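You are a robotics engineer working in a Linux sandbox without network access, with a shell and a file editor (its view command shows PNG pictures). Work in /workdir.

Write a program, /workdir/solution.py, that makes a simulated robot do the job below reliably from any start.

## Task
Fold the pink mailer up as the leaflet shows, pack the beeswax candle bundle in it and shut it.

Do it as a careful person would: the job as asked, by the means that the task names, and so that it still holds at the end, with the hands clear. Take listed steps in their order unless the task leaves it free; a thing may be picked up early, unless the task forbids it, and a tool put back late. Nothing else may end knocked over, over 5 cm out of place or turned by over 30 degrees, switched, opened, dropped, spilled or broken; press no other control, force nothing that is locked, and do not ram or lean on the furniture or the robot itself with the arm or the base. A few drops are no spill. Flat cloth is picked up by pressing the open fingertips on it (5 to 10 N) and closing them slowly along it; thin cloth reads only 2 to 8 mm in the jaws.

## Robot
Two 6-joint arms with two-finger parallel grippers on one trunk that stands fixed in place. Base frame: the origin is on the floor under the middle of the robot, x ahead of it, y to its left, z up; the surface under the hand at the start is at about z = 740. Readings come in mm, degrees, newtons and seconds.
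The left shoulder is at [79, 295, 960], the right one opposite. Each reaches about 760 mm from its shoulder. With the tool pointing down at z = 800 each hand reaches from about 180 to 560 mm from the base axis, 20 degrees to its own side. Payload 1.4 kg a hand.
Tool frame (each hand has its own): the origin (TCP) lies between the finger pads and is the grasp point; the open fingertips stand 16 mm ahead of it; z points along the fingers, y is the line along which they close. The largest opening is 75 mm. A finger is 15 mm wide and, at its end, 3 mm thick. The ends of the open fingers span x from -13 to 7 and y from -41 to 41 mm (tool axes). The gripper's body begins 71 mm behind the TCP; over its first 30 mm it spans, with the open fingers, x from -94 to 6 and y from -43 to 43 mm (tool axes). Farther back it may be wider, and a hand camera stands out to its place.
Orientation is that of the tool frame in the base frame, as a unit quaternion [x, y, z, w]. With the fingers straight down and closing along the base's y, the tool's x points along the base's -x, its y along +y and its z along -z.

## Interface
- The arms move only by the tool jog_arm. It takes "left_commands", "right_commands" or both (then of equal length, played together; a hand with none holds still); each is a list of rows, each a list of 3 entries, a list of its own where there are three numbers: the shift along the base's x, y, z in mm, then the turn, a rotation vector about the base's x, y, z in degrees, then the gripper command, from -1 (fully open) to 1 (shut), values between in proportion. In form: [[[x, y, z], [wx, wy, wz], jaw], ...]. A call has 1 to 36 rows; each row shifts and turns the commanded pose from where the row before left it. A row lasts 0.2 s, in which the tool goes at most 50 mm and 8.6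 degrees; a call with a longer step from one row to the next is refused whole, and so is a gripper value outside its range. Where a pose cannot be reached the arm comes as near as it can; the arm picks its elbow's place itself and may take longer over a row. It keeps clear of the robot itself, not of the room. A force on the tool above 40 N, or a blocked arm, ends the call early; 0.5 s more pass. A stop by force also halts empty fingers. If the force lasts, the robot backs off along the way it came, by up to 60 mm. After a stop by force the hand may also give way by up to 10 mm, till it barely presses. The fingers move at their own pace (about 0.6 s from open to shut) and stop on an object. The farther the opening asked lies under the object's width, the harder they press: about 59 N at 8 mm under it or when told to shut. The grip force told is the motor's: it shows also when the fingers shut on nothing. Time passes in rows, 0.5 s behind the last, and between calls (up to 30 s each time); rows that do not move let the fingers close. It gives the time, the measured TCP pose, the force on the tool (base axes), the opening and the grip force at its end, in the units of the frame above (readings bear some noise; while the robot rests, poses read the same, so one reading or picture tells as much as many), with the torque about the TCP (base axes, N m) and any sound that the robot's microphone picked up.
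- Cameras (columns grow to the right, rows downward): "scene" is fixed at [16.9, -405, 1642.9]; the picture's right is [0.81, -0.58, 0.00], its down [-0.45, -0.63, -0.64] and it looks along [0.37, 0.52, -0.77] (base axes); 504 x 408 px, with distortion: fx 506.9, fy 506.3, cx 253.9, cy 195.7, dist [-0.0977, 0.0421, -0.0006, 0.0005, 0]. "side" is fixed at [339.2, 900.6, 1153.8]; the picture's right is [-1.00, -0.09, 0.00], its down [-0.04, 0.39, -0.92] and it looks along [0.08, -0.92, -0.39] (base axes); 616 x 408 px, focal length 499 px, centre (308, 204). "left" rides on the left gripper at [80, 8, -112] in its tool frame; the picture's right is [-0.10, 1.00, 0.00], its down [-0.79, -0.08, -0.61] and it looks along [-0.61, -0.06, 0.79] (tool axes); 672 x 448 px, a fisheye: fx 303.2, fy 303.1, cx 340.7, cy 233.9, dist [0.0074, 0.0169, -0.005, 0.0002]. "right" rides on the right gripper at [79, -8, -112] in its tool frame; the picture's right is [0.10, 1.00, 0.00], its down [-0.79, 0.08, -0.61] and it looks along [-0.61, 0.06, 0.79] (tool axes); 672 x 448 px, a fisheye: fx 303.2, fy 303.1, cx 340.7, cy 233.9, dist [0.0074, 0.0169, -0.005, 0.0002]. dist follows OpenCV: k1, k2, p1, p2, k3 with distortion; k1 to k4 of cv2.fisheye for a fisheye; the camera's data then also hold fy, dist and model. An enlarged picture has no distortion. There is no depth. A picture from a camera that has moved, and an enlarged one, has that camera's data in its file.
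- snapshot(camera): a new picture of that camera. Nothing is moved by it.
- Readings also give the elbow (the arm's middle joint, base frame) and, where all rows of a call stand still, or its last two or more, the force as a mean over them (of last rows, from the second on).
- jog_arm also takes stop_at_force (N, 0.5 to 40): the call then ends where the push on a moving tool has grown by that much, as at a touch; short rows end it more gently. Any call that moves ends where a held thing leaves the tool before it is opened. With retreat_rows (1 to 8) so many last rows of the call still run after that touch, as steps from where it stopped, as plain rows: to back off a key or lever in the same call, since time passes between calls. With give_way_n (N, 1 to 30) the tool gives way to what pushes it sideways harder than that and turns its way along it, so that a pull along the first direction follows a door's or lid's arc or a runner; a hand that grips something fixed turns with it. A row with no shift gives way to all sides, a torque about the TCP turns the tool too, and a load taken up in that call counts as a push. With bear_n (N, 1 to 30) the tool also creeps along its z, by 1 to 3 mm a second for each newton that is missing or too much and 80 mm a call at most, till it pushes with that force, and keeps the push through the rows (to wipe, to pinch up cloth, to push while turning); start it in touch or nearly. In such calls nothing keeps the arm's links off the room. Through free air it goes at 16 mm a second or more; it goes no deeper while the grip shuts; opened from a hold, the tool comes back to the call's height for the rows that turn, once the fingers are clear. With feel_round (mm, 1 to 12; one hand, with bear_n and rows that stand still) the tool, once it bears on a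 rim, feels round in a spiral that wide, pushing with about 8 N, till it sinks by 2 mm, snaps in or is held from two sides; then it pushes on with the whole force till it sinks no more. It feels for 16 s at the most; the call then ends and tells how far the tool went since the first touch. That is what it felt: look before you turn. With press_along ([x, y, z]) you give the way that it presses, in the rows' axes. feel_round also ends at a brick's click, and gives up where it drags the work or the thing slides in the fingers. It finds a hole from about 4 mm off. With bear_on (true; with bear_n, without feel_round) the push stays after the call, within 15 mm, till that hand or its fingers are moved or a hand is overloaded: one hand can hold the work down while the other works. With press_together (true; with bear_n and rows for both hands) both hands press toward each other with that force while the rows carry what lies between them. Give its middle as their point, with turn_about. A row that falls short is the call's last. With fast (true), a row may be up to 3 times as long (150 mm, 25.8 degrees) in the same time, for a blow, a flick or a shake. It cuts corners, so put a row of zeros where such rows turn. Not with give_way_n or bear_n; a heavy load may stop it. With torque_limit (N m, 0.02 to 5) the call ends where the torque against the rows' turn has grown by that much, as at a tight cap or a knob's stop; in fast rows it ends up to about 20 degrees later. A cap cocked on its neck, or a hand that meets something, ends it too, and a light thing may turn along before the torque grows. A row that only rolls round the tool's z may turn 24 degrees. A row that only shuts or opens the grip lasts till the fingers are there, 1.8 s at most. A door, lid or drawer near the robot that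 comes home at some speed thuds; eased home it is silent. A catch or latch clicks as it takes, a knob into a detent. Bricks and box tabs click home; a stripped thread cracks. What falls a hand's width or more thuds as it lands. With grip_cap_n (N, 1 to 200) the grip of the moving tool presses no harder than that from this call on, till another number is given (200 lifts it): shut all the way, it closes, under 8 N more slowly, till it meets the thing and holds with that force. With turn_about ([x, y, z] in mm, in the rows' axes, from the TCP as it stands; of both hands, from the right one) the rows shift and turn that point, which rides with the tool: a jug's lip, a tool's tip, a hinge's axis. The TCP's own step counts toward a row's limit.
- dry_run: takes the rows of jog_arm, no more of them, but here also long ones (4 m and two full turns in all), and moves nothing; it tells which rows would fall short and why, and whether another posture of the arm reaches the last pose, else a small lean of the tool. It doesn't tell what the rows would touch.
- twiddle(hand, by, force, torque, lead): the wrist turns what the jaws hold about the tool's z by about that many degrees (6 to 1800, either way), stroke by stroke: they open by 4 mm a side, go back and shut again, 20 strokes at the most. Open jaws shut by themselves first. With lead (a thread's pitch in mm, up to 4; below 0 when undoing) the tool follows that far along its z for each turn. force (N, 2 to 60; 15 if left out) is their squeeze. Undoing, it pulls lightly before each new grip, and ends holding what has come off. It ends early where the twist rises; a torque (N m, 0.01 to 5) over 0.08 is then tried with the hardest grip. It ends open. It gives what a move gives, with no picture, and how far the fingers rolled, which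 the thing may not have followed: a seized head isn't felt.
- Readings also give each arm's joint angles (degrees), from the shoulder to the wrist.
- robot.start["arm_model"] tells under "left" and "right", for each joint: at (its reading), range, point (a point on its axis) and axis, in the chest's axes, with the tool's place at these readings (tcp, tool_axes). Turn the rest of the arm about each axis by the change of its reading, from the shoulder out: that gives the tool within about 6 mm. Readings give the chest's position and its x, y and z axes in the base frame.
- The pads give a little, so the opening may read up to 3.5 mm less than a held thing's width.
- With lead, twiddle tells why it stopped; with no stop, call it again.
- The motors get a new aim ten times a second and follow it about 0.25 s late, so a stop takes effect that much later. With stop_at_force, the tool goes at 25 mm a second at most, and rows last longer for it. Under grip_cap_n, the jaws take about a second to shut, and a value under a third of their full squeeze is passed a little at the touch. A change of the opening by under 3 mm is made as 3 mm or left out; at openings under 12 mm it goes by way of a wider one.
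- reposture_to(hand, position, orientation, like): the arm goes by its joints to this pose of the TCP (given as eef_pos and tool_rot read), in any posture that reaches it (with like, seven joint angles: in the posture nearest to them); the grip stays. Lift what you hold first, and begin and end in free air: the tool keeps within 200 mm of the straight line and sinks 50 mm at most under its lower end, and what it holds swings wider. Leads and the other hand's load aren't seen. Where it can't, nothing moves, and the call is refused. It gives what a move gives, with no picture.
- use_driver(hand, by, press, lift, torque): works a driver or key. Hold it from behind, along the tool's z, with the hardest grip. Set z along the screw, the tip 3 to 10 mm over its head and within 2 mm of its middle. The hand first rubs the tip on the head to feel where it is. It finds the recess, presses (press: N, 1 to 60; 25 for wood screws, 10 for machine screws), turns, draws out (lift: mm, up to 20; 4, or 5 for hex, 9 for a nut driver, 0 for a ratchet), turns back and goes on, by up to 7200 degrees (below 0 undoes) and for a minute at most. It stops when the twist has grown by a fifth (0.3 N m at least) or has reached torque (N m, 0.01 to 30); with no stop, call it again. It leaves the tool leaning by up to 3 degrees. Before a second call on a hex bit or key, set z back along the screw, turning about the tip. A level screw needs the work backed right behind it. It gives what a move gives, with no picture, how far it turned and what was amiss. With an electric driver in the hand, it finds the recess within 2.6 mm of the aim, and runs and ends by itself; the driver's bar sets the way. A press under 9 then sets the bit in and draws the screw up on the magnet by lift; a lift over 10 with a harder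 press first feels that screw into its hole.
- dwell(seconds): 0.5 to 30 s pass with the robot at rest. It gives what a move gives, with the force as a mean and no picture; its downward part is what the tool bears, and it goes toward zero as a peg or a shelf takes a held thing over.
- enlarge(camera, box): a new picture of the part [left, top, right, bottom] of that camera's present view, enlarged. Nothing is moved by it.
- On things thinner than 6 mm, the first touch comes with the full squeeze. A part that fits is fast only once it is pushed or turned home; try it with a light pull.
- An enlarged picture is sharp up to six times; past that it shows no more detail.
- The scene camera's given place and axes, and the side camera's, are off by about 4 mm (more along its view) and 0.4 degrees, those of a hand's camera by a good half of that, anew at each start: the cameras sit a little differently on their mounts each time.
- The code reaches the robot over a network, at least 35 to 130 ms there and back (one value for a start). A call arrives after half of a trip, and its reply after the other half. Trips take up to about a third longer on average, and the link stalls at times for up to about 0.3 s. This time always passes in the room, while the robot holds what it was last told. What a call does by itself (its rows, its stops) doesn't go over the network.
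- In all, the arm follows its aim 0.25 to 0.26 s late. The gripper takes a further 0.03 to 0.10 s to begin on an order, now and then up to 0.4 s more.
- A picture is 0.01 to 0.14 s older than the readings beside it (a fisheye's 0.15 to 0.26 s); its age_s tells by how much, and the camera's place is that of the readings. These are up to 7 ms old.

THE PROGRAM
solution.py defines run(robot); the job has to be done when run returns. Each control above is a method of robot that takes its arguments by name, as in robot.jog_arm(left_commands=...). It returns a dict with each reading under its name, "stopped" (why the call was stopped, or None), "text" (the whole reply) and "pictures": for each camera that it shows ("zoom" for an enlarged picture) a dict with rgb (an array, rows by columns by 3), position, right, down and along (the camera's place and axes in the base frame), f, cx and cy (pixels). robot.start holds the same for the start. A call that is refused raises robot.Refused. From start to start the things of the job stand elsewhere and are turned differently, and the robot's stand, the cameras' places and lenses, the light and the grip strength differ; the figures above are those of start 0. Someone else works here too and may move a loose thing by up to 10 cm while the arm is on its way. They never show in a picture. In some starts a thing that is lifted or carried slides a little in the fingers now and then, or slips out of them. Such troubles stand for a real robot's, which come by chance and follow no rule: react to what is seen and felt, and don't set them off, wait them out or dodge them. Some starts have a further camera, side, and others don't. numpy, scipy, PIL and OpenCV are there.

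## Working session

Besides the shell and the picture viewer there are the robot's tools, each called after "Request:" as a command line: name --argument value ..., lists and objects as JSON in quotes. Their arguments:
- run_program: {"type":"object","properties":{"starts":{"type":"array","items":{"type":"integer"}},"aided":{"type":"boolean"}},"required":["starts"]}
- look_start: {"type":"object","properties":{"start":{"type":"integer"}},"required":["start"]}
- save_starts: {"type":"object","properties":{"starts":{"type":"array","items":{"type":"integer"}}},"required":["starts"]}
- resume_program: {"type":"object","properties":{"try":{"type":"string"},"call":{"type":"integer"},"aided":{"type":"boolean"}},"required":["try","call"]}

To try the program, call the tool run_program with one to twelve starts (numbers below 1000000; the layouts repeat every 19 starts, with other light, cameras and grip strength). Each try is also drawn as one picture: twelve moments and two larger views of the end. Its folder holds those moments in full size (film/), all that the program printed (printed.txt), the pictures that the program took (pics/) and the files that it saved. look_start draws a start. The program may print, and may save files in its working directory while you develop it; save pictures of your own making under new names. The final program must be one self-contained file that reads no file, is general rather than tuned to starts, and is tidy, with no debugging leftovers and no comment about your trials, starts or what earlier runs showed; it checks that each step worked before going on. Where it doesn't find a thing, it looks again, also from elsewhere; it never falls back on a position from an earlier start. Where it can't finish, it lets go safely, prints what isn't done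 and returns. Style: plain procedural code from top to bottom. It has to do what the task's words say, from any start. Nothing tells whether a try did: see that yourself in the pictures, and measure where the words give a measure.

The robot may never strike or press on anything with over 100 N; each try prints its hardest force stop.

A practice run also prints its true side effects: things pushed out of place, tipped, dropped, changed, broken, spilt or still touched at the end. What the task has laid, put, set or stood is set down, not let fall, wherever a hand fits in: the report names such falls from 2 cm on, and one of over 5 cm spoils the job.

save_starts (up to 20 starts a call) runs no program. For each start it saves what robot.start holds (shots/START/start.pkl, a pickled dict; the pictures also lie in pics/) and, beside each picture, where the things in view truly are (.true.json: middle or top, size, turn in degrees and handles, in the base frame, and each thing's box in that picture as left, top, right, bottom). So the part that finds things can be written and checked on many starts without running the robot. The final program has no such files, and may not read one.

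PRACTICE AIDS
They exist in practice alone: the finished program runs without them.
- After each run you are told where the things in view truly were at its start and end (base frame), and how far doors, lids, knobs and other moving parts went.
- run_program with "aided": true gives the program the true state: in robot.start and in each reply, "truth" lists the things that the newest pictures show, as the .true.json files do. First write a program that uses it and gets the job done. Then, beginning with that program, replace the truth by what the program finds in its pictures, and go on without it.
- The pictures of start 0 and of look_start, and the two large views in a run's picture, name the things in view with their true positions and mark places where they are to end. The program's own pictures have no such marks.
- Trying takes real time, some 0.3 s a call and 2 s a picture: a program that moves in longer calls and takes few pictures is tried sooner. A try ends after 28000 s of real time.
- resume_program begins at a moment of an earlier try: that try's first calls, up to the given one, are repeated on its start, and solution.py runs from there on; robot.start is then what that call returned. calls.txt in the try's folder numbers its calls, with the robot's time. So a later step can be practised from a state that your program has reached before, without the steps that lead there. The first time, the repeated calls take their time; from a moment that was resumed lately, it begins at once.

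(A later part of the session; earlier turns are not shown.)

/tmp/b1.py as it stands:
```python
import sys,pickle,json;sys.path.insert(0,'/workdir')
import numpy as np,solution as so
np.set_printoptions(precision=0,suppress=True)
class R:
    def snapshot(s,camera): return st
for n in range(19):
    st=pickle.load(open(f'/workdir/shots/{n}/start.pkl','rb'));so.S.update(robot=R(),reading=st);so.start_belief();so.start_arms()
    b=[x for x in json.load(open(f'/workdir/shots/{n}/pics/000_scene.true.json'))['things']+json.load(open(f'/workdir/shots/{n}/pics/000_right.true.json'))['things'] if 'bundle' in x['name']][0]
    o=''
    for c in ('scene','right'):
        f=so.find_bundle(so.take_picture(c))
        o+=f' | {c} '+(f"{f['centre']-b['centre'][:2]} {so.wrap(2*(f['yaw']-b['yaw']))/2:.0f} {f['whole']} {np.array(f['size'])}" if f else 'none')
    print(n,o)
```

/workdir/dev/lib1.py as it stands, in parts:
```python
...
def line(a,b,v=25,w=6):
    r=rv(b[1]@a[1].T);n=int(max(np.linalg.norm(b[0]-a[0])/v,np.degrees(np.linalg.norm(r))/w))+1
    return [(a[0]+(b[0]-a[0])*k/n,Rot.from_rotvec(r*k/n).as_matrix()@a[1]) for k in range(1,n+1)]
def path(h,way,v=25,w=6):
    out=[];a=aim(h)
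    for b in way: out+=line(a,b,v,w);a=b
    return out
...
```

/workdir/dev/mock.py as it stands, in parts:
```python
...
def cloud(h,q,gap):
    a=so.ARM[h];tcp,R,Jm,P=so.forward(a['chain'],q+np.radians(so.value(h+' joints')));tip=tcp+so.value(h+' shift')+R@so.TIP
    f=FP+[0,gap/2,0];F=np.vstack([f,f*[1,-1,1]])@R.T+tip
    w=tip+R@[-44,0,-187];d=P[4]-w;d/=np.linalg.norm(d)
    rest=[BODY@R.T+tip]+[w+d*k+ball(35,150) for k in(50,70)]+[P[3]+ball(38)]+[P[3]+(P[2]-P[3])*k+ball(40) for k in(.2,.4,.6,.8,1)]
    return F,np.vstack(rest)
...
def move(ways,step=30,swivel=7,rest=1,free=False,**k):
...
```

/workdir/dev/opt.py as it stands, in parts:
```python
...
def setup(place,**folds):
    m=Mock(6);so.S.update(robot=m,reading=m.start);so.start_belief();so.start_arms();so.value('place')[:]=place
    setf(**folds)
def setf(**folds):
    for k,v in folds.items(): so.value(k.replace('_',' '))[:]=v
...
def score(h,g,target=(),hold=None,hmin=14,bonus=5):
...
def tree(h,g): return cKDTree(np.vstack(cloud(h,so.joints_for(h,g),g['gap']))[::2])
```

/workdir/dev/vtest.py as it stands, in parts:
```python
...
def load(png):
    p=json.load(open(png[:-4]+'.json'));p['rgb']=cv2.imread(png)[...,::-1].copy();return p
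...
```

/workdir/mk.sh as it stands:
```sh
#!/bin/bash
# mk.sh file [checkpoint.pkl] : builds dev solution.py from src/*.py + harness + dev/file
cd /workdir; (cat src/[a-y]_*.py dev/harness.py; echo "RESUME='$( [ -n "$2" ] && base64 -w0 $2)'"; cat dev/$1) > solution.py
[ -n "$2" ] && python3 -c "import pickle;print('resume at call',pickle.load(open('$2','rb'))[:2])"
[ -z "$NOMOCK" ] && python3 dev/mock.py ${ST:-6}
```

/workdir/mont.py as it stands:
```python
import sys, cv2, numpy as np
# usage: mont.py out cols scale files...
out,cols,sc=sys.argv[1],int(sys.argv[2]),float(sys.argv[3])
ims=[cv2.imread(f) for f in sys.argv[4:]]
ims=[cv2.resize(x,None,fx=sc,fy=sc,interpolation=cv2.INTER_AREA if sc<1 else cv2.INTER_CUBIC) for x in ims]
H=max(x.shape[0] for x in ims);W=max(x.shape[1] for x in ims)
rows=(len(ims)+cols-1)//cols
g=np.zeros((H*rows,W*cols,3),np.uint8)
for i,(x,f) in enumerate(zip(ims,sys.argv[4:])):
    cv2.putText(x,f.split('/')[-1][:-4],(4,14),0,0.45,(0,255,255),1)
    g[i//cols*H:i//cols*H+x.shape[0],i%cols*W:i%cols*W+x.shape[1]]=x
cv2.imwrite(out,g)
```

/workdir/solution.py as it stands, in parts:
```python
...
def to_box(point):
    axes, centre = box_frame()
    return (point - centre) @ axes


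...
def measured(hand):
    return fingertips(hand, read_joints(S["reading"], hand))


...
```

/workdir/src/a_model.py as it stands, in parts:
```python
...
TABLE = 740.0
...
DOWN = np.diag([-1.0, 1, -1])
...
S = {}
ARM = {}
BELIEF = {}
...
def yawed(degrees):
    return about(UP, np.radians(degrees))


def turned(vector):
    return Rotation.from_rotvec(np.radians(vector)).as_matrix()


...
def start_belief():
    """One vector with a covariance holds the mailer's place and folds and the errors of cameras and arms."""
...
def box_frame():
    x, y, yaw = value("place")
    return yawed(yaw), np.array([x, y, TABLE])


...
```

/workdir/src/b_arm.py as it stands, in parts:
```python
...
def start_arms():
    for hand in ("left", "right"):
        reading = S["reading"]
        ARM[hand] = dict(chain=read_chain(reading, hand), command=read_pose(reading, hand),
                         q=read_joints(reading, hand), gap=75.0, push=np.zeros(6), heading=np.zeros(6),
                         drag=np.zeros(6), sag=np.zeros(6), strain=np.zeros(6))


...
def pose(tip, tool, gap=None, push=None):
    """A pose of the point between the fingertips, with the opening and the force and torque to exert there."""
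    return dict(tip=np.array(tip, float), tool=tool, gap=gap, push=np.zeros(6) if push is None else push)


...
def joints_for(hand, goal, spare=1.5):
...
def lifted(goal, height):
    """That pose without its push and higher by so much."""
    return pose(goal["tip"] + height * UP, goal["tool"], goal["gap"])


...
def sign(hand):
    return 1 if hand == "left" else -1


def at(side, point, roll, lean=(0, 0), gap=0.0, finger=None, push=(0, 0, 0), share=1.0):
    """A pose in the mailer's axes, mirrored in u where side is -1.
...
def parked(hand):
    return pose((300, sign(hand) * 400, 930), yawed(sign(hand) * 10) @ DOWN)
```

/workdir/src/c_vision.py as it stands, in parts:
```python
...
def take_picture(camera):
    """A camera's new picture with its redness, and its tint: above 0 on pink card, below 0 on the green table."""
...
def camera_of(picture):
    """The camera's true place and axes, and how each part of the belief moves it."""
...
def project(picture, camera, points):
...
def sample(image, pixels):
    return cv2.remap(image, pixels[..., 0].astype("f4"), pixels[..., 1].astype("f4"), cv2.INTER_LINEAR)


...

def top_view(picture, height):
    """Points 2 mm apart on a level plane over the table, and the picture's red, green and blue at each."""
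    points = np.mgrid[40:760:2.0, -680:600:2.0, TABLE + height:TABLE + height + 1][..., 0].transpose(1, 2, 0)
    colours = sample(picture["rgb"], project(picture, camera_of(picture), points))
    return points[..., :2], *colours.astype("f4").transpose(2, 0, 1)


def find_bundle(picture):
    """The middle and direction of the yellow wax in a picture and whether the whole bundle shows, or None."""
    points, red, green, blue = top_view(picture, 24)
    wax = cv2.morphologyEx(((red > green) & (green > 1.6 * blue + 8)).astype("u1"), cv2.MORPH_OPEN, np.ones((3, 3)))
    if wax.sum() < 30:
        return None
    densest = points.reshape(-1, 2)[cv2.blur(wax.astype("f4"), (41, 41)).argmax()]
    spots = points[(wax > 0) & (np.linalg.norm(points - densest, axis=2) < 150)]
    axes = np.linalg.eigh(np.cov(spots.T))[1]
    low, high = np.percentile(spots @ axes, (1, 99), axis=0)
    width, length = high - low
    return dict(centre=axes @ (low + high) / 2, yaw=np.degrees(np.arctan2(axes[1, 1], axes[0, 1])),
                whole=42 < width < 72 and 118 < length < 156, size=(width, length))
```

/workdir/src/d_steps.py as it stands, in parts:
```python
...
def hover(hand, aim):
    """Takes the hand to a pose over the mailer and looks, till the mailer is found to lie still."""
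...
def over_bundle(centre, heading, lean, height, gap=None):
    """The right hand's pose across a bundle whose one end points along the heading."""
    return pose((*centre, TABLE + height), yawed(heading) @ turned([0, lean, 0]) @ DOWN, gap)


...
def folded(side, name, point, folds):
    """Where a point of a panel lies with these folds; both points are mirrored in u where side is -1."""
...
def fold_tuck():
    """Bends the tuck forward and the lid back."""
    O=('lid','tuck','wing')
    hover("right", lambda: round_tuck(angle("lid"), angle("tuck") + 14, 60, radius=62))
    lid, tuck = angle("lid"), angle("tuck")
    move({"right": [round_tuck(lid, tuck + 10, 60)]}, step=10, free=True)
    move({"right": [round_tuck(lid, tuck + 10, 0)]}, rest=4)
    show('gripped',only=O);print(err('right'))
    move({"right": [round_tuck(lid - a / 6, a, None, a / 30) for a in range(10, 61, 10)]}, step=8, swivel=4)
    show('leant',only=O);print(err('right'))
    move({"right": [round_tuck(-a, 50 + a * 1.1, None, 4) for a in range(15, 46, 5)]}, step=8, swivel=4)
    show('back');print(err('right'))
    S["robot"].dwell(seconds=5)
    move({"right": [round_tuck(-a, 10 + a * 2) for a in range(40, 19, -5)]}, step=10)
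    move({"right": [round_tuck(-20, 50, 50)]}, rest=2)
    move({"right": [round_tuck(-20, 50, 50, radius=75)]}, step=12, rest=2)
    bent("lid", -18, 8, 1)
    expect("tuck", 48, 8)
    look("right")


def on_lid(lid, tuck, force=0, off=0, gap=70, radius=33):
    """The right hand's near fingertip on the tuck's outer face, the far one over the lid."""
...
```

```bash
cd /workdir; cat > /tmp/t1.py <<'E'
import sys,pickle,json;sys.path.insert(0,'/workdir')
import numpy as np,solution as so,cv2
class R:
    def snapshot(s,camera): return st
ims=[]
for n in range(19):
    st=pickle.load(open(f'/workdir/shots/{n}/start.pkl','rb'));so.S.update(robot=R(),reading=st);so.start_belief();so.start_arms()
    p=so.take_picture('scene');P=np.mgrid[900:-10:-5.0,800:-800:-5.0,740:741][...,0].transpose(1,2,0)
    im=so.sample(p['rgb'],so.project(p,so.camera_of(p),P))[...,::-1].copy()
    for x in range(0,900,100): cv2.line(im,(0,(900-x)//5),(6,(900-x)//5),(0,255,255))
    for y in (-600,-350,0,600): cv2.line(im,((800-y)//5,170),((800-y)//5,182),(0,255,255))
    cv2.circle(im,((800+350)//5,(900-390)//5),3,(0,0,255),-1);cv2.circle(im,(160,(900-376)//5),3,(255,0,0),-1)
    cv2.putText(im,str(n),(10,15),0,.5,(0,255,255));ims.append(im)
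    L=[x for c in ('scene','side','left','right') if c in st['pictures'] for x in json.load(open(f'/workdir/shots/{n}/pics/000_{c}.true.json'))['things'] if x['name']=='leaflet']
    print(n,L[0]['centre'],L[0]['yaw'],L[0].get('size'),st['pictures']['scene']['position'])
ims.append(ims[0]*0)
cv2.imwrite('m.png',np.vstack([np.hstack(ims[i:i+4]) for i in range(0,20,4)]))
E
python3 /tmp/t1.py
```

```text
Traceback (most recent call last):
  File "/tmp/t1.py", line 15, in <module>
    print(n,L[0]['centre'],L[0]['yaw'],L[0].get('size'),st['pictures']['scene']['position'])
            ~^^^
IndexError: list index out of range
```

View /workdir/m.png

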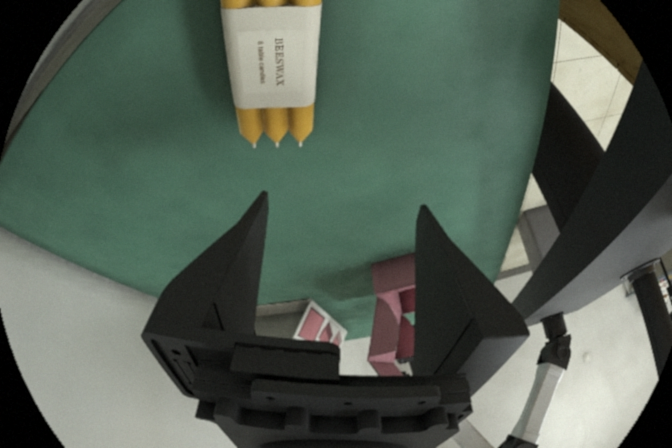

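```bash
cd /workdir; sed -i "s/    print(n,L\[0\].*/    print(n,[(l['centre'],l['yaw'],l.get('size')) for l in L[:1]],end='; ')/" /tmp/t1.py; python3 /tmp/t1.py
```

```text
0 []; 1 []; 2 []; 3 []; 4 []; 5 []; 6 []; 7 []; 8 []; 9 []; 10 []; 11 []; 12 []; 13 []; 14 []; 15 []; 16 []; 17 []; 18 []; 
```

View /workdir/m.png

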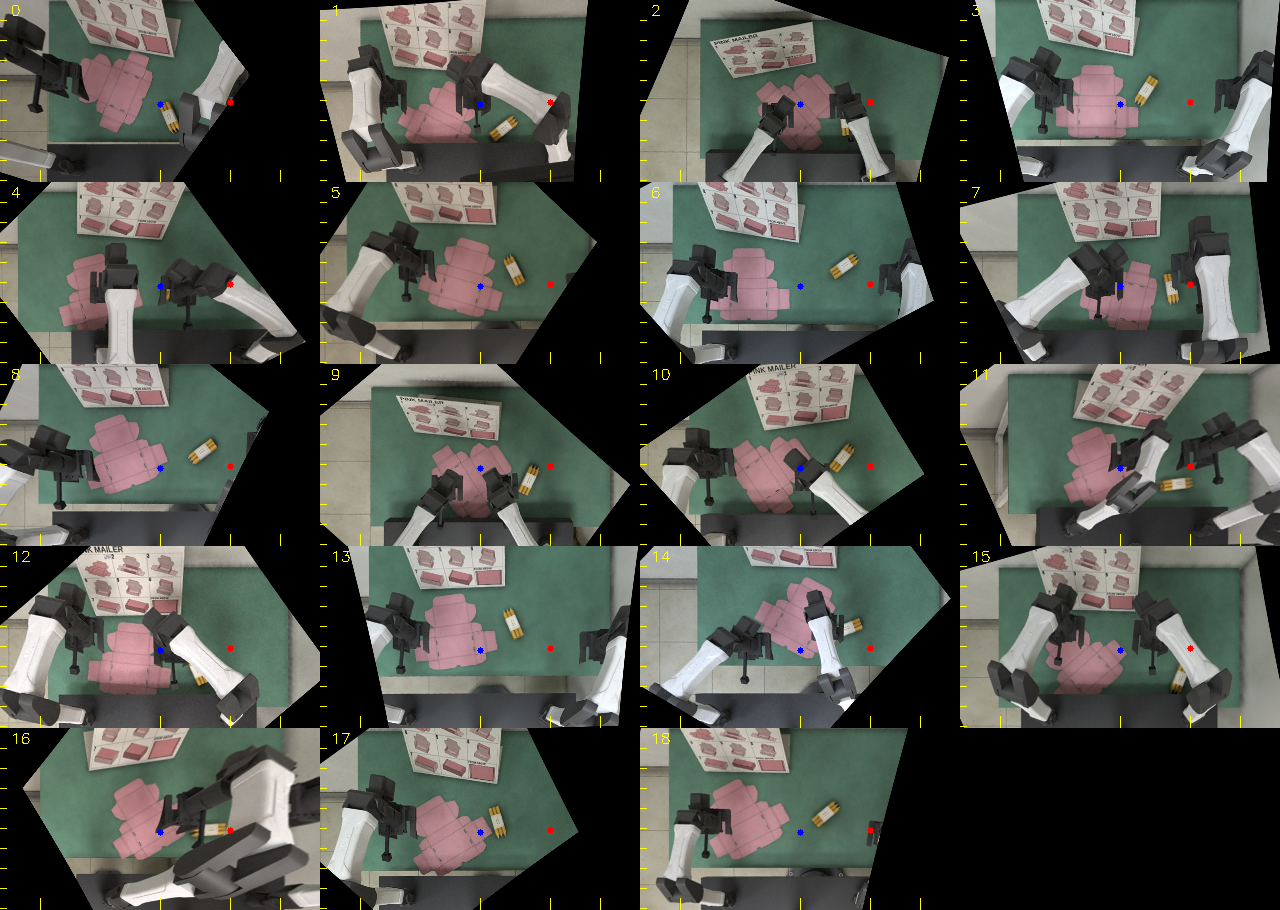

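```bash
cd /workdir
python3 - <<'E'
s=open('src/c_vision.py').read()
a=s.index('def top_view');b=s.index('    if wax.sum()')
s=s[:a]+'''def cleaned(mask, width=3):
    return cv2.morphologyEx(mask.astype("u1"), cv2.MORPH_OPEN, np.ones((width, width)))


def top_view(picture, height):
    """Points 2 mm apart on a level plane, the picture's colours there, and which lie within the green table."""
    points = np.mgrid[40:760:2.0, -680:600:2.0, TABLE + height:TABLE + height + 1][..., 0].transpose(1, 2, 0)
    pixels = project(picture, camera_of(picture), points)
    table = cleaned(sample(picture["tint"], pixels) < -0.06, 9)
    if table.any():
        cv2.fillConvexPoly(table, cv2.convexHull(cv2.findNonZero(table)), 1)
    return points[..., :2], sample(picture["rgb"], pixels).astype("f4").transpose(2, 0, 1), table > 0


def find_bundle(picture):
    """The middle and direction of the yellow wax in a picture and whether the whole bundle shows, or None."""
    points, (red, green, blue), table = top_view(picture, 24)
    wax = cleaned(table & (red > green) & (green > 1.6 * blue + 8))
'''+s[b:]
open('src/c_vision.py','w').write(s)
s=open('src/b_arm.py').read()
s=s.replace("pose((300, sign(hand) * 400, 930), yawed(sign(hand) * 10) @ DOWN)","pose((300, 400 if hand == \"left\" else -340, 930), yawed(sign(hand) * 10) @ DOWN)")
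open('src/b_arm.py','w').write(s)
E
NOMOCK=1 ./mk.sh s1.py runs/084_start6/ck_tuck2.pkl; cat > /tmp/b2.py <<'E'
import sys,pickle,json,glob;sys.path.insert(0,'/workdir')
import numpy as np,solution as so,cv2
ck=pickle.load(open('runs/084_start6/ck_tuck2.pkl','rb'));so.ARM.update(ck[2]);so.BELIEF.update(ck[3]);so.S.update(ck[4])
f=sorted(glob.glob('runs/086_start6/pics/*right.png'))[-1];p=json.load(open(f[:-4]+'.json'));p['rgb']=cv2.imread(f)[...,::-1].copy()
class R:
    def snapshot(s,camera): return dict(pictures={camera:p})
so.S['robot']=R();pic=so.take_picture('right');g=so.over_bundle(np.array((400,-470))-5*np.array([.42,.9]),65,5,85,75);pic['q']=so.joints_for('right',g)
print(so.find_bundle(pic))
E
python3 /tmp/b2.py; python3 /tmp/b1.py | cut -c1-110 | head -8
```

```text
resume at call (400, 'tuck2')
{'centre': array([ 395.6, -470.6]), 'yaw': np.float64(62.65420066113609), 'whole': np.True_, 'size': (np.float64(49.41129791685), np.float64(135.1227490502686))}
0  | scene [-0.  3.] -1 True [ 53. 142.] | right [35. 11.] -2 False [ 73. 154.]
1  | scene [ 5. -4.] 1 True [ 52. 141.] | right [-1.  2.] -0 True [ 49. 142.]
2  | scene [-51.   4.] -47 False [39. 41.] | right [ 8. 12.] -2 True [ 50. 125.]
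3  | scene [10.  9.] 1 True [ 51. 137.] | right [-12.  -8.] 2 True [ 69. 135.]
4  | scene [-44.  25.] 18 False [18. 42.] | right [-33.  24.] 7 False [49. 51.]
5  | scene [5. 3.] 0 True [ 53. 140.] | right [-22. -69.] 24 False [50. 67.]
6  | scene [-12.  -7.] 1 True [ 50. 137.] | right [-47.  61.] -83 False [37. 73.]
7  | scene [-1. 16.] 4 True [ 51. 137.] | right [-6.  0.] -3 True [ 50. 139.]
```

Request:
resume_program --try "runs/084_start6" --call 400 --aided true

```text
start 6: the program ran to its end; ended at 824 s after 25 calls; force stops 0; side effects: none; picture: runs/087_start6/film.png
truly, at the start (base frame, mm): pink mailer middle [323.0, 268.0, 741.0], turned -90.0 degrees; beeswax candle bundle middle [485.0, -208.0, 757.0], turned -54.0 degrees; pink mailer inside top [327.0, 268.0, 743.0], turned -90.0 degrees; pink mailer front wall middle [244.0, 267.0, 741.0], turned to 0.0 degrees (shut 90.0, open 0.0); pink mailer left front ear middle [244.0, 383.0, 741.0], turned to -0.0 degrees (shut 90.0, open 0.0); pink mailer left outer wall middle [322.0, 389.0, 741.0], turned to -0.0 degrees (shut 90.0, open 0.0); pink mailer back wall middle [403.0, 268.0, 741.0], turned to -0.0 degrees (shut 90.0, open 0.0); pink mailer right front ear middle [246.0, 151.0, 741.0], turned to -0.0 degrees (shut 90.0, open 0.0); pink mailer left wall top middle [322.0, 418.0, 741.0], turned to 0.0 degrees (shut 90.0, open 0.0); pink mailer right outer wall middle [324.0, 146.0, 741.0], turned to -0.0 degrees (shut 90.0, open 0.0); pink mailer left back ear middle [400.0, 384.0, 741.0], turned to 0.0 degrees (shut 90.0, open 0.0); pink mailer left inner wall middle [322.0, 446.0, 741.0], turned to 0.0 degrees (shut 90.0, open 0.0); pink mailer right wall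 top middle [324.0, 117.0, 741.0], turned to 0.0 degrees (shut 90.0, open 0.0); pink mailer right back ear middle [402.0, 152.0, 741.0], turned to 0.0 degrees (shut 90.0, open 0.0); pink mailer right inner wall middle [324.0, 89.0, 741.0], turned to 0.0 degrees (shut 90.0, open 0.0); pink mailer lid middle [481.0, 269.0, 741.0], turned to -0.0 degrees (shut 90.0, open 0.0)
truly, at the end (base frame, mm): pink mailer middle [423.0, 4.0, 741.0], turned -87.0 degrees; beeswax candle bundle middle [432.0, 11.0, 760.0], turned 91.0 degrees; pink mailer inside top [427.0, 4.0, 743.0], turned -87.0 degrees; pink mailer left outer wall middle [418.0, 100.0, 767.0], turned to 89.4 degrees (shut 90.0, open 0.0); pink mailer left inner wall middle [419.0, 93.0, 768.0], turned to 94.0 degrees (shut 90.0, open 0.0); pink mailer tuck flap middle [500.0, 8.0, 912.0], turned to 42.9 degrees (shut 90.0, open 0.0); pink mailer left wall top middle [419.0, 97.0, 793.0], turned to 85.2 degrees (shut 90.0, open 0.0); pink mailer left back ear middle [450.0, 98.0, 766.0], turned to 89.5 degrees (shut 90.0, open 0.0); pink mailer front wall middle [369.0, 2.0, 767.0], turned to 89.6 degrees (shut 90.0, open 0.0); pink mailer lid middle [494.0, 7.0, 842.0], turned to -16.8 degrees (shut 90.0, open 0.0); pink mailer left lid wing middle [473.0, 92.0, 849.0], turned to 88.0 degrees (shut 90.0, open 0.0); pink mailer right lid wing middle [480.0, -79.0, 849.0], turned to 87.5 degrees (shut 90.0, open 0.0); pink mailer back wall middle [477.0, 7.0, 767.0], turned to 89.0 degrees (shut 90.0, open 0.0); pink mailer right wall top middle [427.0, -88.0, 793.0], turned to 85.6 degrees (shut 90.0, open 0.0); pink mailer right inner wall middle [427.0, -85.0, 768.0], turned to 93.6 degrees (shut 90.0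, open 0.0); pink mailer right outer wall middle [427.0, -92.0, 767.0], turned to 89.4 degrees (shut 90.0, open 0.0)
truly, parts that move: pink mailer front wall turns from 90 (shut) to 0 (open) degrees: 0 at the start, 0 to 89.6 on the way, 89.6 at the end; pink mailer left front ear turns from 90 (shut) to 0 (open) degrees: -0 at the start, -0 to 89.5 on the way, 89.5 at the end; pink mailer left outer wall turns from 90 (shut) to 0 (open) degrees: -0 at the start, -0 to 89.7 on the way, 89.4 at the end; pink mailer back wall turns from 90 (shut) to 0 (open) degrees: -0 at the start, -0 to 89.4 on the way, 89 at the end; pink mailer right front ear turns from 90 (shut) to 0 (open) degrees: -0 at the start, -0 to -0 on the way, -0 at the end; pink mailer left wall top turns from 90 (shut) to 0 (open) degrees: 0 at the start, 0 to 85.2 on the way, 85.2 at the end; pink mailer right outer wall turns from 90 (shut) to 0 (open) degrees: -0 at the start, -0 to 89.4 on the way, 89.4 at the end; pink mailer left back ear turns from 90 (shut) to 0 (open) degrees: 0 at the start, 0 to 89.5 on the way, 89.5 at the end
bundle {'centre': array([ 395.3, -470.6]), 'yaw': np.float64(62.53761300654132), 'whole': np.True_, 'size': (np.float64(49.324735678929756), np.float64(134.77235803540066))} (398.0, -467.0, 757.0, 63.0) e[-3.3 -3.3 -2.7] r[-0.7 0.8 -0.8] F[-6 -4 -1] w74.6 g0
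bundle grip 50.9
bundle {'centre': array([ 390.9, -352.3]), 'yaw': np.float64(179.52921778824103), 'whole': np.True_, 'size': (np.float64(48.064441191311516), np.float64(145.81463480047387))} (400.0, -353.0, 757.0, 0.0) e[-0.6 1.4 0.8] r[ 0.2 -0.1 0.5] F[-2 4 -0] w74.9 g0
bundle grip 50.9
(394.0, 10.0, 760.0, 90.0)
[821] end: lid=-16 lw=88 rw=88 tu=48 | box [4 2 1] 0
== packing call 422
SEE FAILED 69 right (np.float64(22.798823315724725), np.float64(136.0))
SEE FAILED 70 right (np.float64(22.798823315724725), np.float64(136.0))
TROUBLE the right hand cannot reach [543.   8. 965.]
[823] end: lid=-17 lw=88 rw=88 tu=43 | box [2 3 1] 1
```

```bash
cd /workdir; python3 - <<'E'
s=open('src/d_steps.py').read()
s=s.replace('''    O=('lid','tuck','wing')
    hover("right", lambda: lifted(on_lid(''','''    O=('lid','tuck','wing')
    move({"right": [at(1, (10, -35, 120), 180, (20, -20)), at(1, (20, 0, 230), 180, (25, -25), 70)]})
    hover("right", lambda: lifted(on_lid(''')
open('src/d_steps.py','w').write(s)
E
./mk.sh s1.py runs/087_start6/ck_packing.pkl
```

```text
resume at call (422, 'packing')
mock ok 868
```

Request:
resume_program --try "runs/087_start6" --call 422 --aided true

```text
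start 6: the program ran to its end; ended at 877 s after 49 calls; force stops 0; side effects: mailer flap is still touched; picture: runs/088_start6/film.png
truly, at the start (base frame, mm): pink mailer middle [323.0, 268.0, 741.0], turned -90.0 degrees; beeswax candle bundle middle [485.0, -208.0, 757.0], turned -54.0 degrees; pink mailer inside top [327.0, 268.0, 743.0], turned -90.0 degrees; pink mailer front wall middle [244.0, 267.0, 741.0], turned to 0.0 degrees (shut 90.0, open 0.0); pink mailer left front ear middle [244.0, 383.0, 741.0], turned to -0.0 degrees (shut 90.0, open 0.0); pink mailer left outer wall middle [322.0, 389.0, 741.0], turned to -0.0 degrees (shut 90.0, open 0.0); pink mailer back wall middle [403.0, 268.0, 741.0], turned to -0.0 degrees (shut 90.0, open 0.0); pink mailer right front ear middle [246.0, 151.0, 741.0], turned to -0.0 degrees (shut 90.0, open 0.0); pink mailer left wall top middle [322.0, 418.0, 741.0], turned to 0.0 degrees (shut 90.0, open 0.0); pink mailer right outer wall middle [324.0, 146.0, 741.0], turned to -0.0 degrees (shut 90.0, open 0.0); pink mailer left back ear middle [400.0, 384.0, 741.0], turned to 0.0 degrees (shut 90.0, open 0.0); pink mailer left inner wall middle [322.0, 446.0, 741.0], turned to 0.0 degrees (shut 90.0, open 0.0); pink mailer right wall top middle [324.0, 117.0, 741.0], turned to 0.0 degrees (shut 90.0, open 0.0); pink mailer right back ear middle [402.0, 152.0, 741.0], turned to 0.0 degrees (shut 90.0, open 0.0); pink mailer right inner wall middle [324.0, 89.0, 741.0], turned to 0.0 degrees (shut 90.0, open 0.0); pink mailer lid middle [481.0, 269.0, 741.0], turned to -0.0 degrees (shut 90.0, open 0.0)
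truly, at the end (base frame, mm): pink mailer middle [427.0, 5.0, 741.0], turned -88.0 degrees; beeswax candle bundle middle [431.0, 12.0, 760.0], turned 90.0 degrees; pink mailer inside top [431.0, 5.0, 743.0], turned -88.0 degrees; pink mailer tuck flap middle [372.0, 2.0, 848.0], turned to 44.6 degrees (shut 90.0, open 0.0); pink mailer lid middle [437.0, 5.0, 822.0], turned to 54.5 degrees (shut 90.0, open 0.0); pink mailer front wall middle [373.0, 3.0, 767.0], turned to 90.6 degrees (shut 90.0, open 0.0); pink mailer right lid wing middle [429.0, -80.0, 808.0], turned to 87.6 degrees (shut 90.0, open 0.0); pink mailer left lid wing middle [422.0, 90.0, 808.0], turned to 88.1 degrees (shut 90.0, open 0.0); pink mailer right wall top middle [431.0, -88.0, 793.0], turned to 85.6 degrees (shut 90.0, open 0.0); pink mailer right front ear middle [401.0, -89.0, 765.0], turned to 89.5 degrees (shut 90.0, open 0.0); pink mailer left wall top middle [423.0, 98.0, 793.0], turned to 85.1 degrees (shut 90.0, open 0.0); pink mailer right inner wall middle [431.0, -84.0, 768.0], turned to 93.6 degrees (shut 90.0, open 0.0); pink mailer right outer wall middle [431.0, -91.0, 767.0], turned to 89.5 degrees (shut 90.0, open 0.0); pink mailer back wall middle [480.0, 7.0, 767.0], turned to 91.1 degrees (shut 90.0, open 0.0); pink mailer left outer wall middle [423.0, 101.0, 767.0], turned to 89.5 degrees (shut 90.0, open 0.0); pink mailer right back ear middle [461.0, -86.0, 765.0], turned to 89.5 degrees (shut 90.0, open 0.0)
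truly, parts that move: pink mailer front wall turns from 90 (shut) to 0 (open) degrees: 0 at the start, 0 to 90.6 on the way, 90.6 at the end; pink mailer left front ear turns from 90 (shut) to 0 (open) degrees: -0 at the start, -0 to 89.5 on the way, 89.5 at the end; pink mailer left outer wall turns from 90 (shut) to 0 (open) degrees: -0 at the start, -0 to 89.7 on the way, 89.5 at the end; pink mailer back wall turns from 90 (shut) to 0 (open) degrees: -0 at the start, -0 to 91.5 on the way, 91.1 at the end; pink mailer right front ear turns from 90 (shut) to 0 (open) degrees: -0 at the start, -0 to 89.5 on the way, 89.5 at the end; pink mailer left wall top turns from 90 (shut) to 0 (open) degrees: 0 at the start, 0 to 85.2 on the way, 85.1 at the end; pink mailer right outer wall turns from 90 (shut) to 0 (open) degrees: -0 at the start, -0 to 89.5 on the way, 89.5 at the end; pink mailer left back ear turns from 90 (shut) to 0 (open) degrees: 0 at the start, 0 to 89.5 on the way, 89.5 at the end
[835] (5, 58, 2): lid=5/-17 tu=54/48
e[ 0.3 -2.9 -2.1] r[-0.3 -0.2 0.2] F[-3 6 2] w69.8 g0 [-0.1 -0.4 -0.3 -1.1 -0.5 -0.2]
[840] (25, 64, 3): lid=22/-17 tu=65/48
e[0.8 1.9 0 ] r[ 0.2 -0.2 -0.3] F[-2 5 3] w69.8 g0 [ 0.3 -0.5 -0.  -1.2 -1.2  0.2]
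[846] (42, 72, 3): lid=39/-17 tu=75/48
e[-0.5 -1 -0.2] r[ 0.3 -0  0.2] F[-3 4 2] w69.8 g0 [ 0.4 -0.  -0.1 -1.  -1.7  0.5]
[849] (52, 85, 4): lid=50/-17 tu=83/48
e[-3.6 0.7 2.3] r[0.2 0.6 0.3] F[ 1 -1 4] w69.8 g0 [ 0.4  0.3  0.4 -0.3 -1.6  0.1]
[850] (56, 100, 4): lid=56/-17 tu=79/48
e[-5.3 4.5 5.5] r[1.5 1.1 0.3] F[-1 -2 5] w69.8 g0 [ 0.2  0.4  0.6  1.5 -1.9  0.2]
[852] (58, 113, 4): lid=60/-17 tu=77/48
e[-2.2 2.9 3.2] r[0.7 0.6 0.1] F[ 3 -4 2] w69.8 g0 [ 0.3  0.7  0.6  2.9 -1.9  0.7]
[855] (68, 113, 4): lid=68/-17 tu=76/48
e[-2.2 2.7 3.4] r[ 0.3 0.6 -0.1] F[-1 -0 4] w69.8 g0 [ 0.5  0.8  1.1  3.4 -1.8  1.2]
[859] -20: lid=71/-17 lw=88 rw=88 tu=55/48
e[0.3 6.1 2.8] r[ 0.9 0.4 -1 ] F[ 4 -4 3] w49.9 g0
[861] -5: lid=84/-17 lw=88 rw=88 tu=54/48
e[ 1.1 0.6 -4 ] r[ 0.3 -0.4 0.1] F[ 4 -4 2] w49.9 g0
[863] pressed: lid=86/-17 lw=89 rw=89 tu=45
e[ 1.1 16  0.4] r[ 3.8 -0.6 -0.2] F[ 4 -4 7] w60.0 g0
[872] free: lid=55/-17 lw=88 rw=88 tu=45 | box [ 1 42  1] 1
[877] end: lid=55/-17 lw=88 rw=88 tu=45 | box [ 3 43  1] 0
== closing call 471
```

```bash
cd /workdir; python3 - <<'E'
import pickle,numpy as np,sys
sys.path.insert(0,'.')
import solution as so
for f in ('084_start6/ck_tuck2','087_start6/ck_packing'):
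    ck=pickle.load(open(f'runs/{f}.pkl','rb'));so.ARM.update(ck[2]);so.BELIEF.update(ck[3]);so.S.update(ck[4]);r=so.S['reading']
    print(f,r['left_eef_pos'],r['left_ft_force'],so.to_box(so.measured('left')[0]),so.ARM['left']['command'][0])
E
python3 mont.py m.png 3 0.85 runs/088_start6/ph_lid.png runs/088_start6/film/00* runs/088_start6/film/06* $(ls runs/088_start6/pics/*right.png | tail -1) $(ls runs/084_start6/pics/*left.png | tail -1) runs/088_start6/film/11*
```

```text
084_start6/ck_tuck2 [377.7, 112.7, 803.5] [-0.4, 1.3, 25.5] [-101.1   -3.9   44.6] [349.1 151.8 734. ]
087_start6/ck_packing [362.1, 137.0, 756.6] [0.7, 0.2, 8.1] [-129.1  -18.9   -2.5] [349.1 151.8 734. ]
```

View /workdir/m.png

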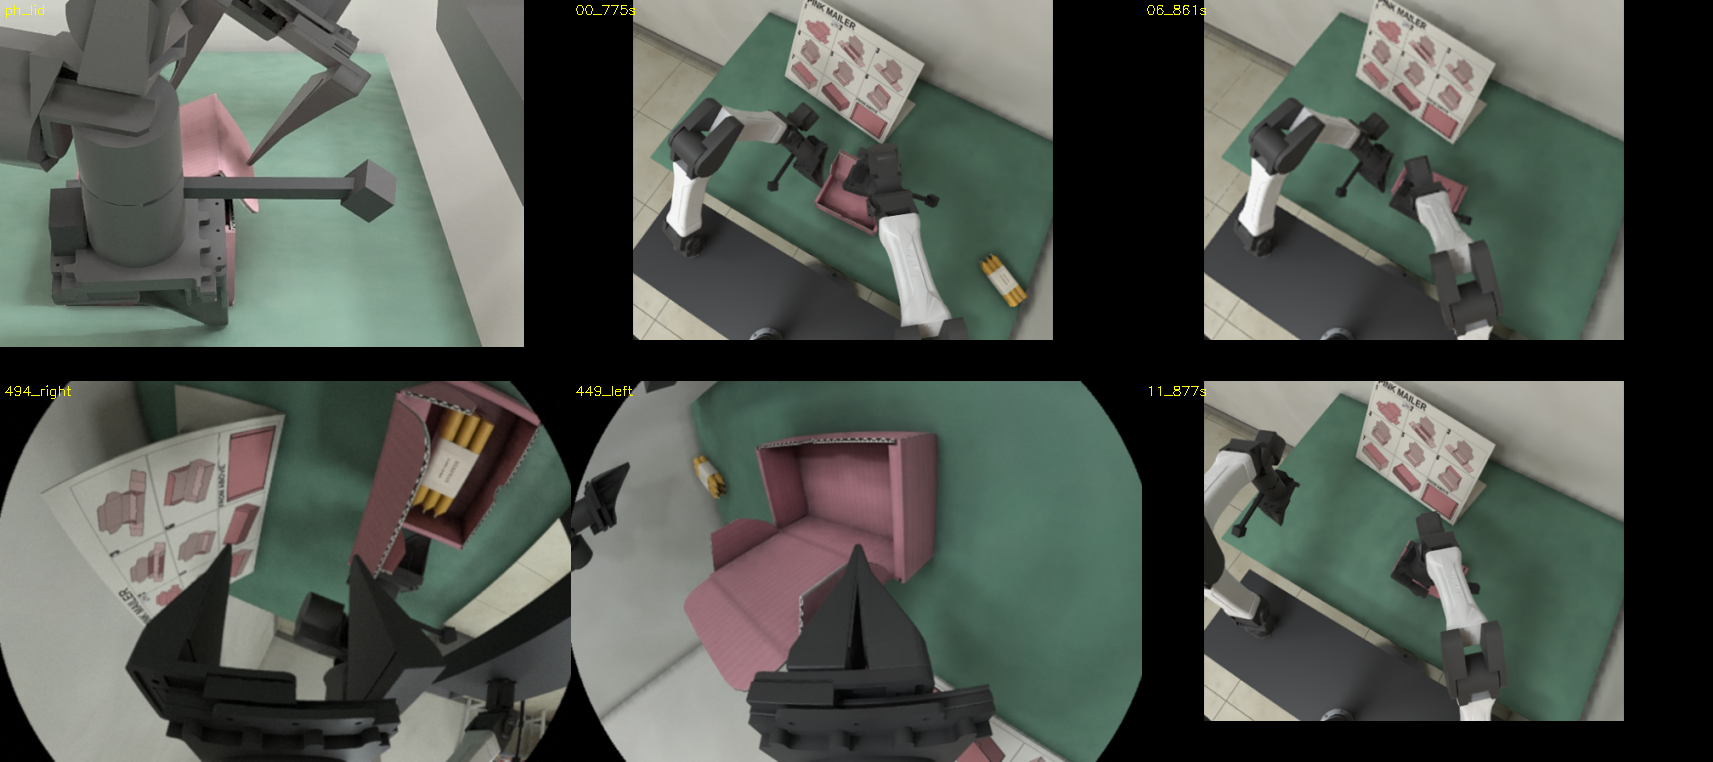

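```bash
cd /workdir
cat > /tmp/o4.py <<'E'
import sys;sys.path.insert(0,'/workdir/dev')
from opt import *
import itertools
def both(k,**f):
    setf(**{k+'_'+a:b for a,b in f.items()})
setup((380,0,-90),front=89,back=89,tuck=0,lid=0)
for k in ('left','right'): both(k,front_ear=90,back_ear=90,outer=90,top=88,inner=92,wing=90)
def rt(lid,tuck,u,lu):
    g=so.at(1,so.folded(1,'tuck',(u,235,1.3),dict(lid=lid,tuck=tuck)),180,(lu,0),3)
    return dict(g,tool=so.turned(so.box_frame()[0][:,0]*(lid+tuck))@g['tool'])
for hp in (((-25,-8,3),-10,(-25,-9)),((-33,-8,3),10,(-35,-12)),((-33,-8,3),-10,(-33,-9))):
    setf(lid=0,tuck=0);H=so.at(1,*hp);print(hp,score('left',H));T=tree('left',H)
    for u,lu in ((40,28),(55,28),(55,38)):
        print('  ',u,lu,[round(T.query(np.vstack(cloud('right',so.joints_for('right',rt(l,t,u,lu)),3))[::2])[0].min()) for l,t in ((0,10),(-5,35),(-10,60),(-25,78),(-45,100))])
res={}
for roll,lu,lv in itertools.product((60,90,120,150),(30,40,50),(-10,0,10)):
    sc=[]
    for lid,tuck in ((-17,48),(20,60),(58,110)):
        setf(lid=lid,tuck=tuck);H=so.at(-1,(82,64,36),roll,(lu,lv));sc.append(score('left',H,target=('back','left outer','left back ear','left inner','left top'),bonus=8))
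    if so.joints_for('left',H) is not None: res[roll,lu,lv]=(*min(sc),round(np.vstack(cloud('left',so.joints_for('left',H),0))[:,0].max()))
for k in sorted(res,key=lambda k:-res[k][0])[:8]: print(k,res[k][1:])
for hp in ((90,40,0),(120,40,0),(120,50,0)):
  T=tree('left',so.at(-1,(82,64,36),hp[0],hp[1:]))
  for u in (0,-25,-45):
    o=[]
    for lid,tuck in ((-17,48),(20,60),(45,75),(58,110),(68,113)):
        setf(lid=lid,tuck=tuck);g=so.on_lid(lid,tuck);g['tip']+=so.box_frame()[0][:,0]*u
        o.append(score('right',g,target=('tuck',),hold=T,hmin=25,bonus=8)[1][:18] if so.joints_for('right',g) is not None else 'reach')
    print(hp,u,o)
E
python3 /tmp/o4.py
```

```text
((-25, -8, 3), -10, (-25, -9)) (np.float64(14.3261371841231), 'front:13 left wing:16 table:16')
   40 28 [27, 12, 2, 2, 2]
   55 28 [39, 22, 8, 2, 1]
   55 38 [45, 35, 23, 11, 9]
((-33, -8, 3), 10, (-35, -12)) (np.float64(0.729341762270592), 'left wing:0 left inner:7 front:10')
   40 28 [57, 44, 34, 24, 22]
   55 28 [67, 55, 46, 38, 36]
   55 38 [84, 72, 65, 56, 53]
((-33, -8, 3), -10, (-33, -9)) (np.float64(0.6000000000000001), 'left wing:0 front:6 left inner:7')
   40 28 [54, 38, 25, 14, 15]
   55 28 [63, 50, 37, 29, 29]
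   55 38 [78, 67, 56, 48, 46]
(60, 50, 10) ('lid:8 left outer:10 left wing:10', 611)
(120, 50, 10) ('lid:7 left wing:10 left outer:10', 613)
(60, 40, 10) ('lid:6 left wing:9 back:10', 612)
(120, 50, 0) ('lid:6 back:8 left back ear:8', 583)
(60, 50, 0) ('lid:6 left wing:8 left outer:8', 585)
(90, 50, 10) ('lid:5 left wing:8 left outer:12', 618)
(60, 30, 10) ('lid:5 left wing:7 back:10', 612)
(120, 40, 10) ('lid:5 left wing:7 back:10', 613)
(90, 40, 0) 0 ['tuck:18 lid:30 J4:', 'tuck:24 lid:31 J4:', 'tuck:30 lid:32 J3:', 'lid:22 tuck:24 fro', 'front:10 lid:16 tu']
(90, 40, 0) -25 ['tuck:18 lid:30 J4:', 'tuck:24 lid:31 J4:', 'tuck:30 lid:32 lef', 'lid:22 tuck:24 fro', 'front:10 lid:16 tu']
(90, 40, 0) -45 ['tuck:18 lid:30 han', 'tuck:24 lid:31 han', 'tuck:30 lid:32 lef', 'lid:22 hands:23 tu', 'front:10 lid:16 ha']
(120, 40, 0) 0 ['tuck:18 lid:30 J4:', 'tuck:24 lid:31 J4:', 'tuck:30 lid:32 J3:', 'lid:22 tuck:24 fro', 'front:10 lid:16 tu']
(120, 40, 0) -25 ['tuck:18 lid:30 han', 'tuck:24 lid:31 han', 'tuck:30 lid:32 lef', 'lid:22 tuck:24 fro', 'front:10 lid:16 tu']
(120, 40, 0) -45 ['hands:17 tuck:18 l', 'tuck:24 hands:26 l', 'tuck:30 lid:32 lef', 'lid:22 tuck:24 fro', 'front:10 lid:16 tu']
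(120, 50, 0) 0 ['tuck:18 lid:30 J4:', 'tuck:24 lid:31 J4:', 'tuck:30 lid:32 J3:', 'lid:22 tuck:24 fro', 'front:10 lid:16 tu']
(120, 50, 0) -25 ['tuck:18 lid:30 J4:', 'tuck:24 lid:31 J4:', 'tuck:30 lid:32 lef', 'lid:22 tuck:24 fro', 'front:10 lid:16 tu']
(120, 50, 0) -45 ['tuck:18 lid:30 han', 'tuck:24 lid:31 lef', 'tuck:30 lid:32 lef', 'lid:22 tuck:24 fro', 'front:10 lid:16 tu']
```

```bash
cd /workdir; cat > /tmp/o5.py <<'E'
import sys;sys.path.insert(0,'/workdir/dev')
from opt import *
import itertools
def both(k,**f):
    setf(**{k+'_'+a:b for a,b in f.items()})
setup((380,0,-90),front=89,back=89,tuck=0,lid=0)
for k in ('left','right'): both(k,front_ear=90,back_ear=90,outer=90,top=88,inner=92,wing=90)
def rt(lid,tuck,u,lu):
    g=so.at(1,so.folded(1,'tuck',(u,235,1.3),dict(lid=lid,tuck=tuck)),180,(lu,0),3)
    return dict(g,tool=so.turned(so.box_frame()[0][:,0]*(lid+tuck))@g['tool'])
W=cKDTree(np.vstack([np.vstack(cloud('right',so.joints_for('right',rt(l,t,55,38)),3))[::2] for l,t in ((-10,60),(-25,78),(-45,100))]))
for wing in (0,90):
  res={}
  for u,v,roll,lu,lv in itertools.product((-25,-33,-40),(-8,-1,6),(-10,0,10,20),(-25,-30,-35),(-9,-13,-17)):
    H=so.at(1,(u,v,3),roll,(lu,lv));sc=[]
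    for lid,tuck in ((4,-5),(-13,48)):
        setf(lid=lid,tuck=tuck,left_wing=wing);sc.append(score('left',H,hold=W))
    res[u,v,roll,lu,lv]=min(sc)
  print(wing,res[-33,-8,10,-35,-13][1])
  for k in sorted(res,key=lambda k:-res[k][0])[:5]: print(k,res[k][1])
E
python3 /tmp/o5.py
```

```text
0 left inner:7 front:9 left outer:13
(-33, -1, 20, -30, -17) tuck:9 lid:10 hands:10
(-25, -1, 20, -35, -17) front:9 tuck:10 lid:10
(-25, -8, 10, -35, -13) front:9 tuck:10 table:13
(-40, -8, 0, -30, -13) left inner:8 front:10 hands:11
(-40, -1, 0, -30, -13) left inner:8 front:9 left front ear:12
90 left wing:0 left inner:7 front:9
(-40, -8, 0, -30, -17) left wing:5 front:5 left inner:8
(-25, -8, 0, -35, -17) front:4 left wing:6 table:12
(-33, -8, 0, -35, -17) front:4 left wing:5 left inner:7
(-33, -8, 10, -30, -17) left wing:4 front:5 hands:5
(-25, -8, 10, -35, -17) front:4 left wing:4 table:12
```

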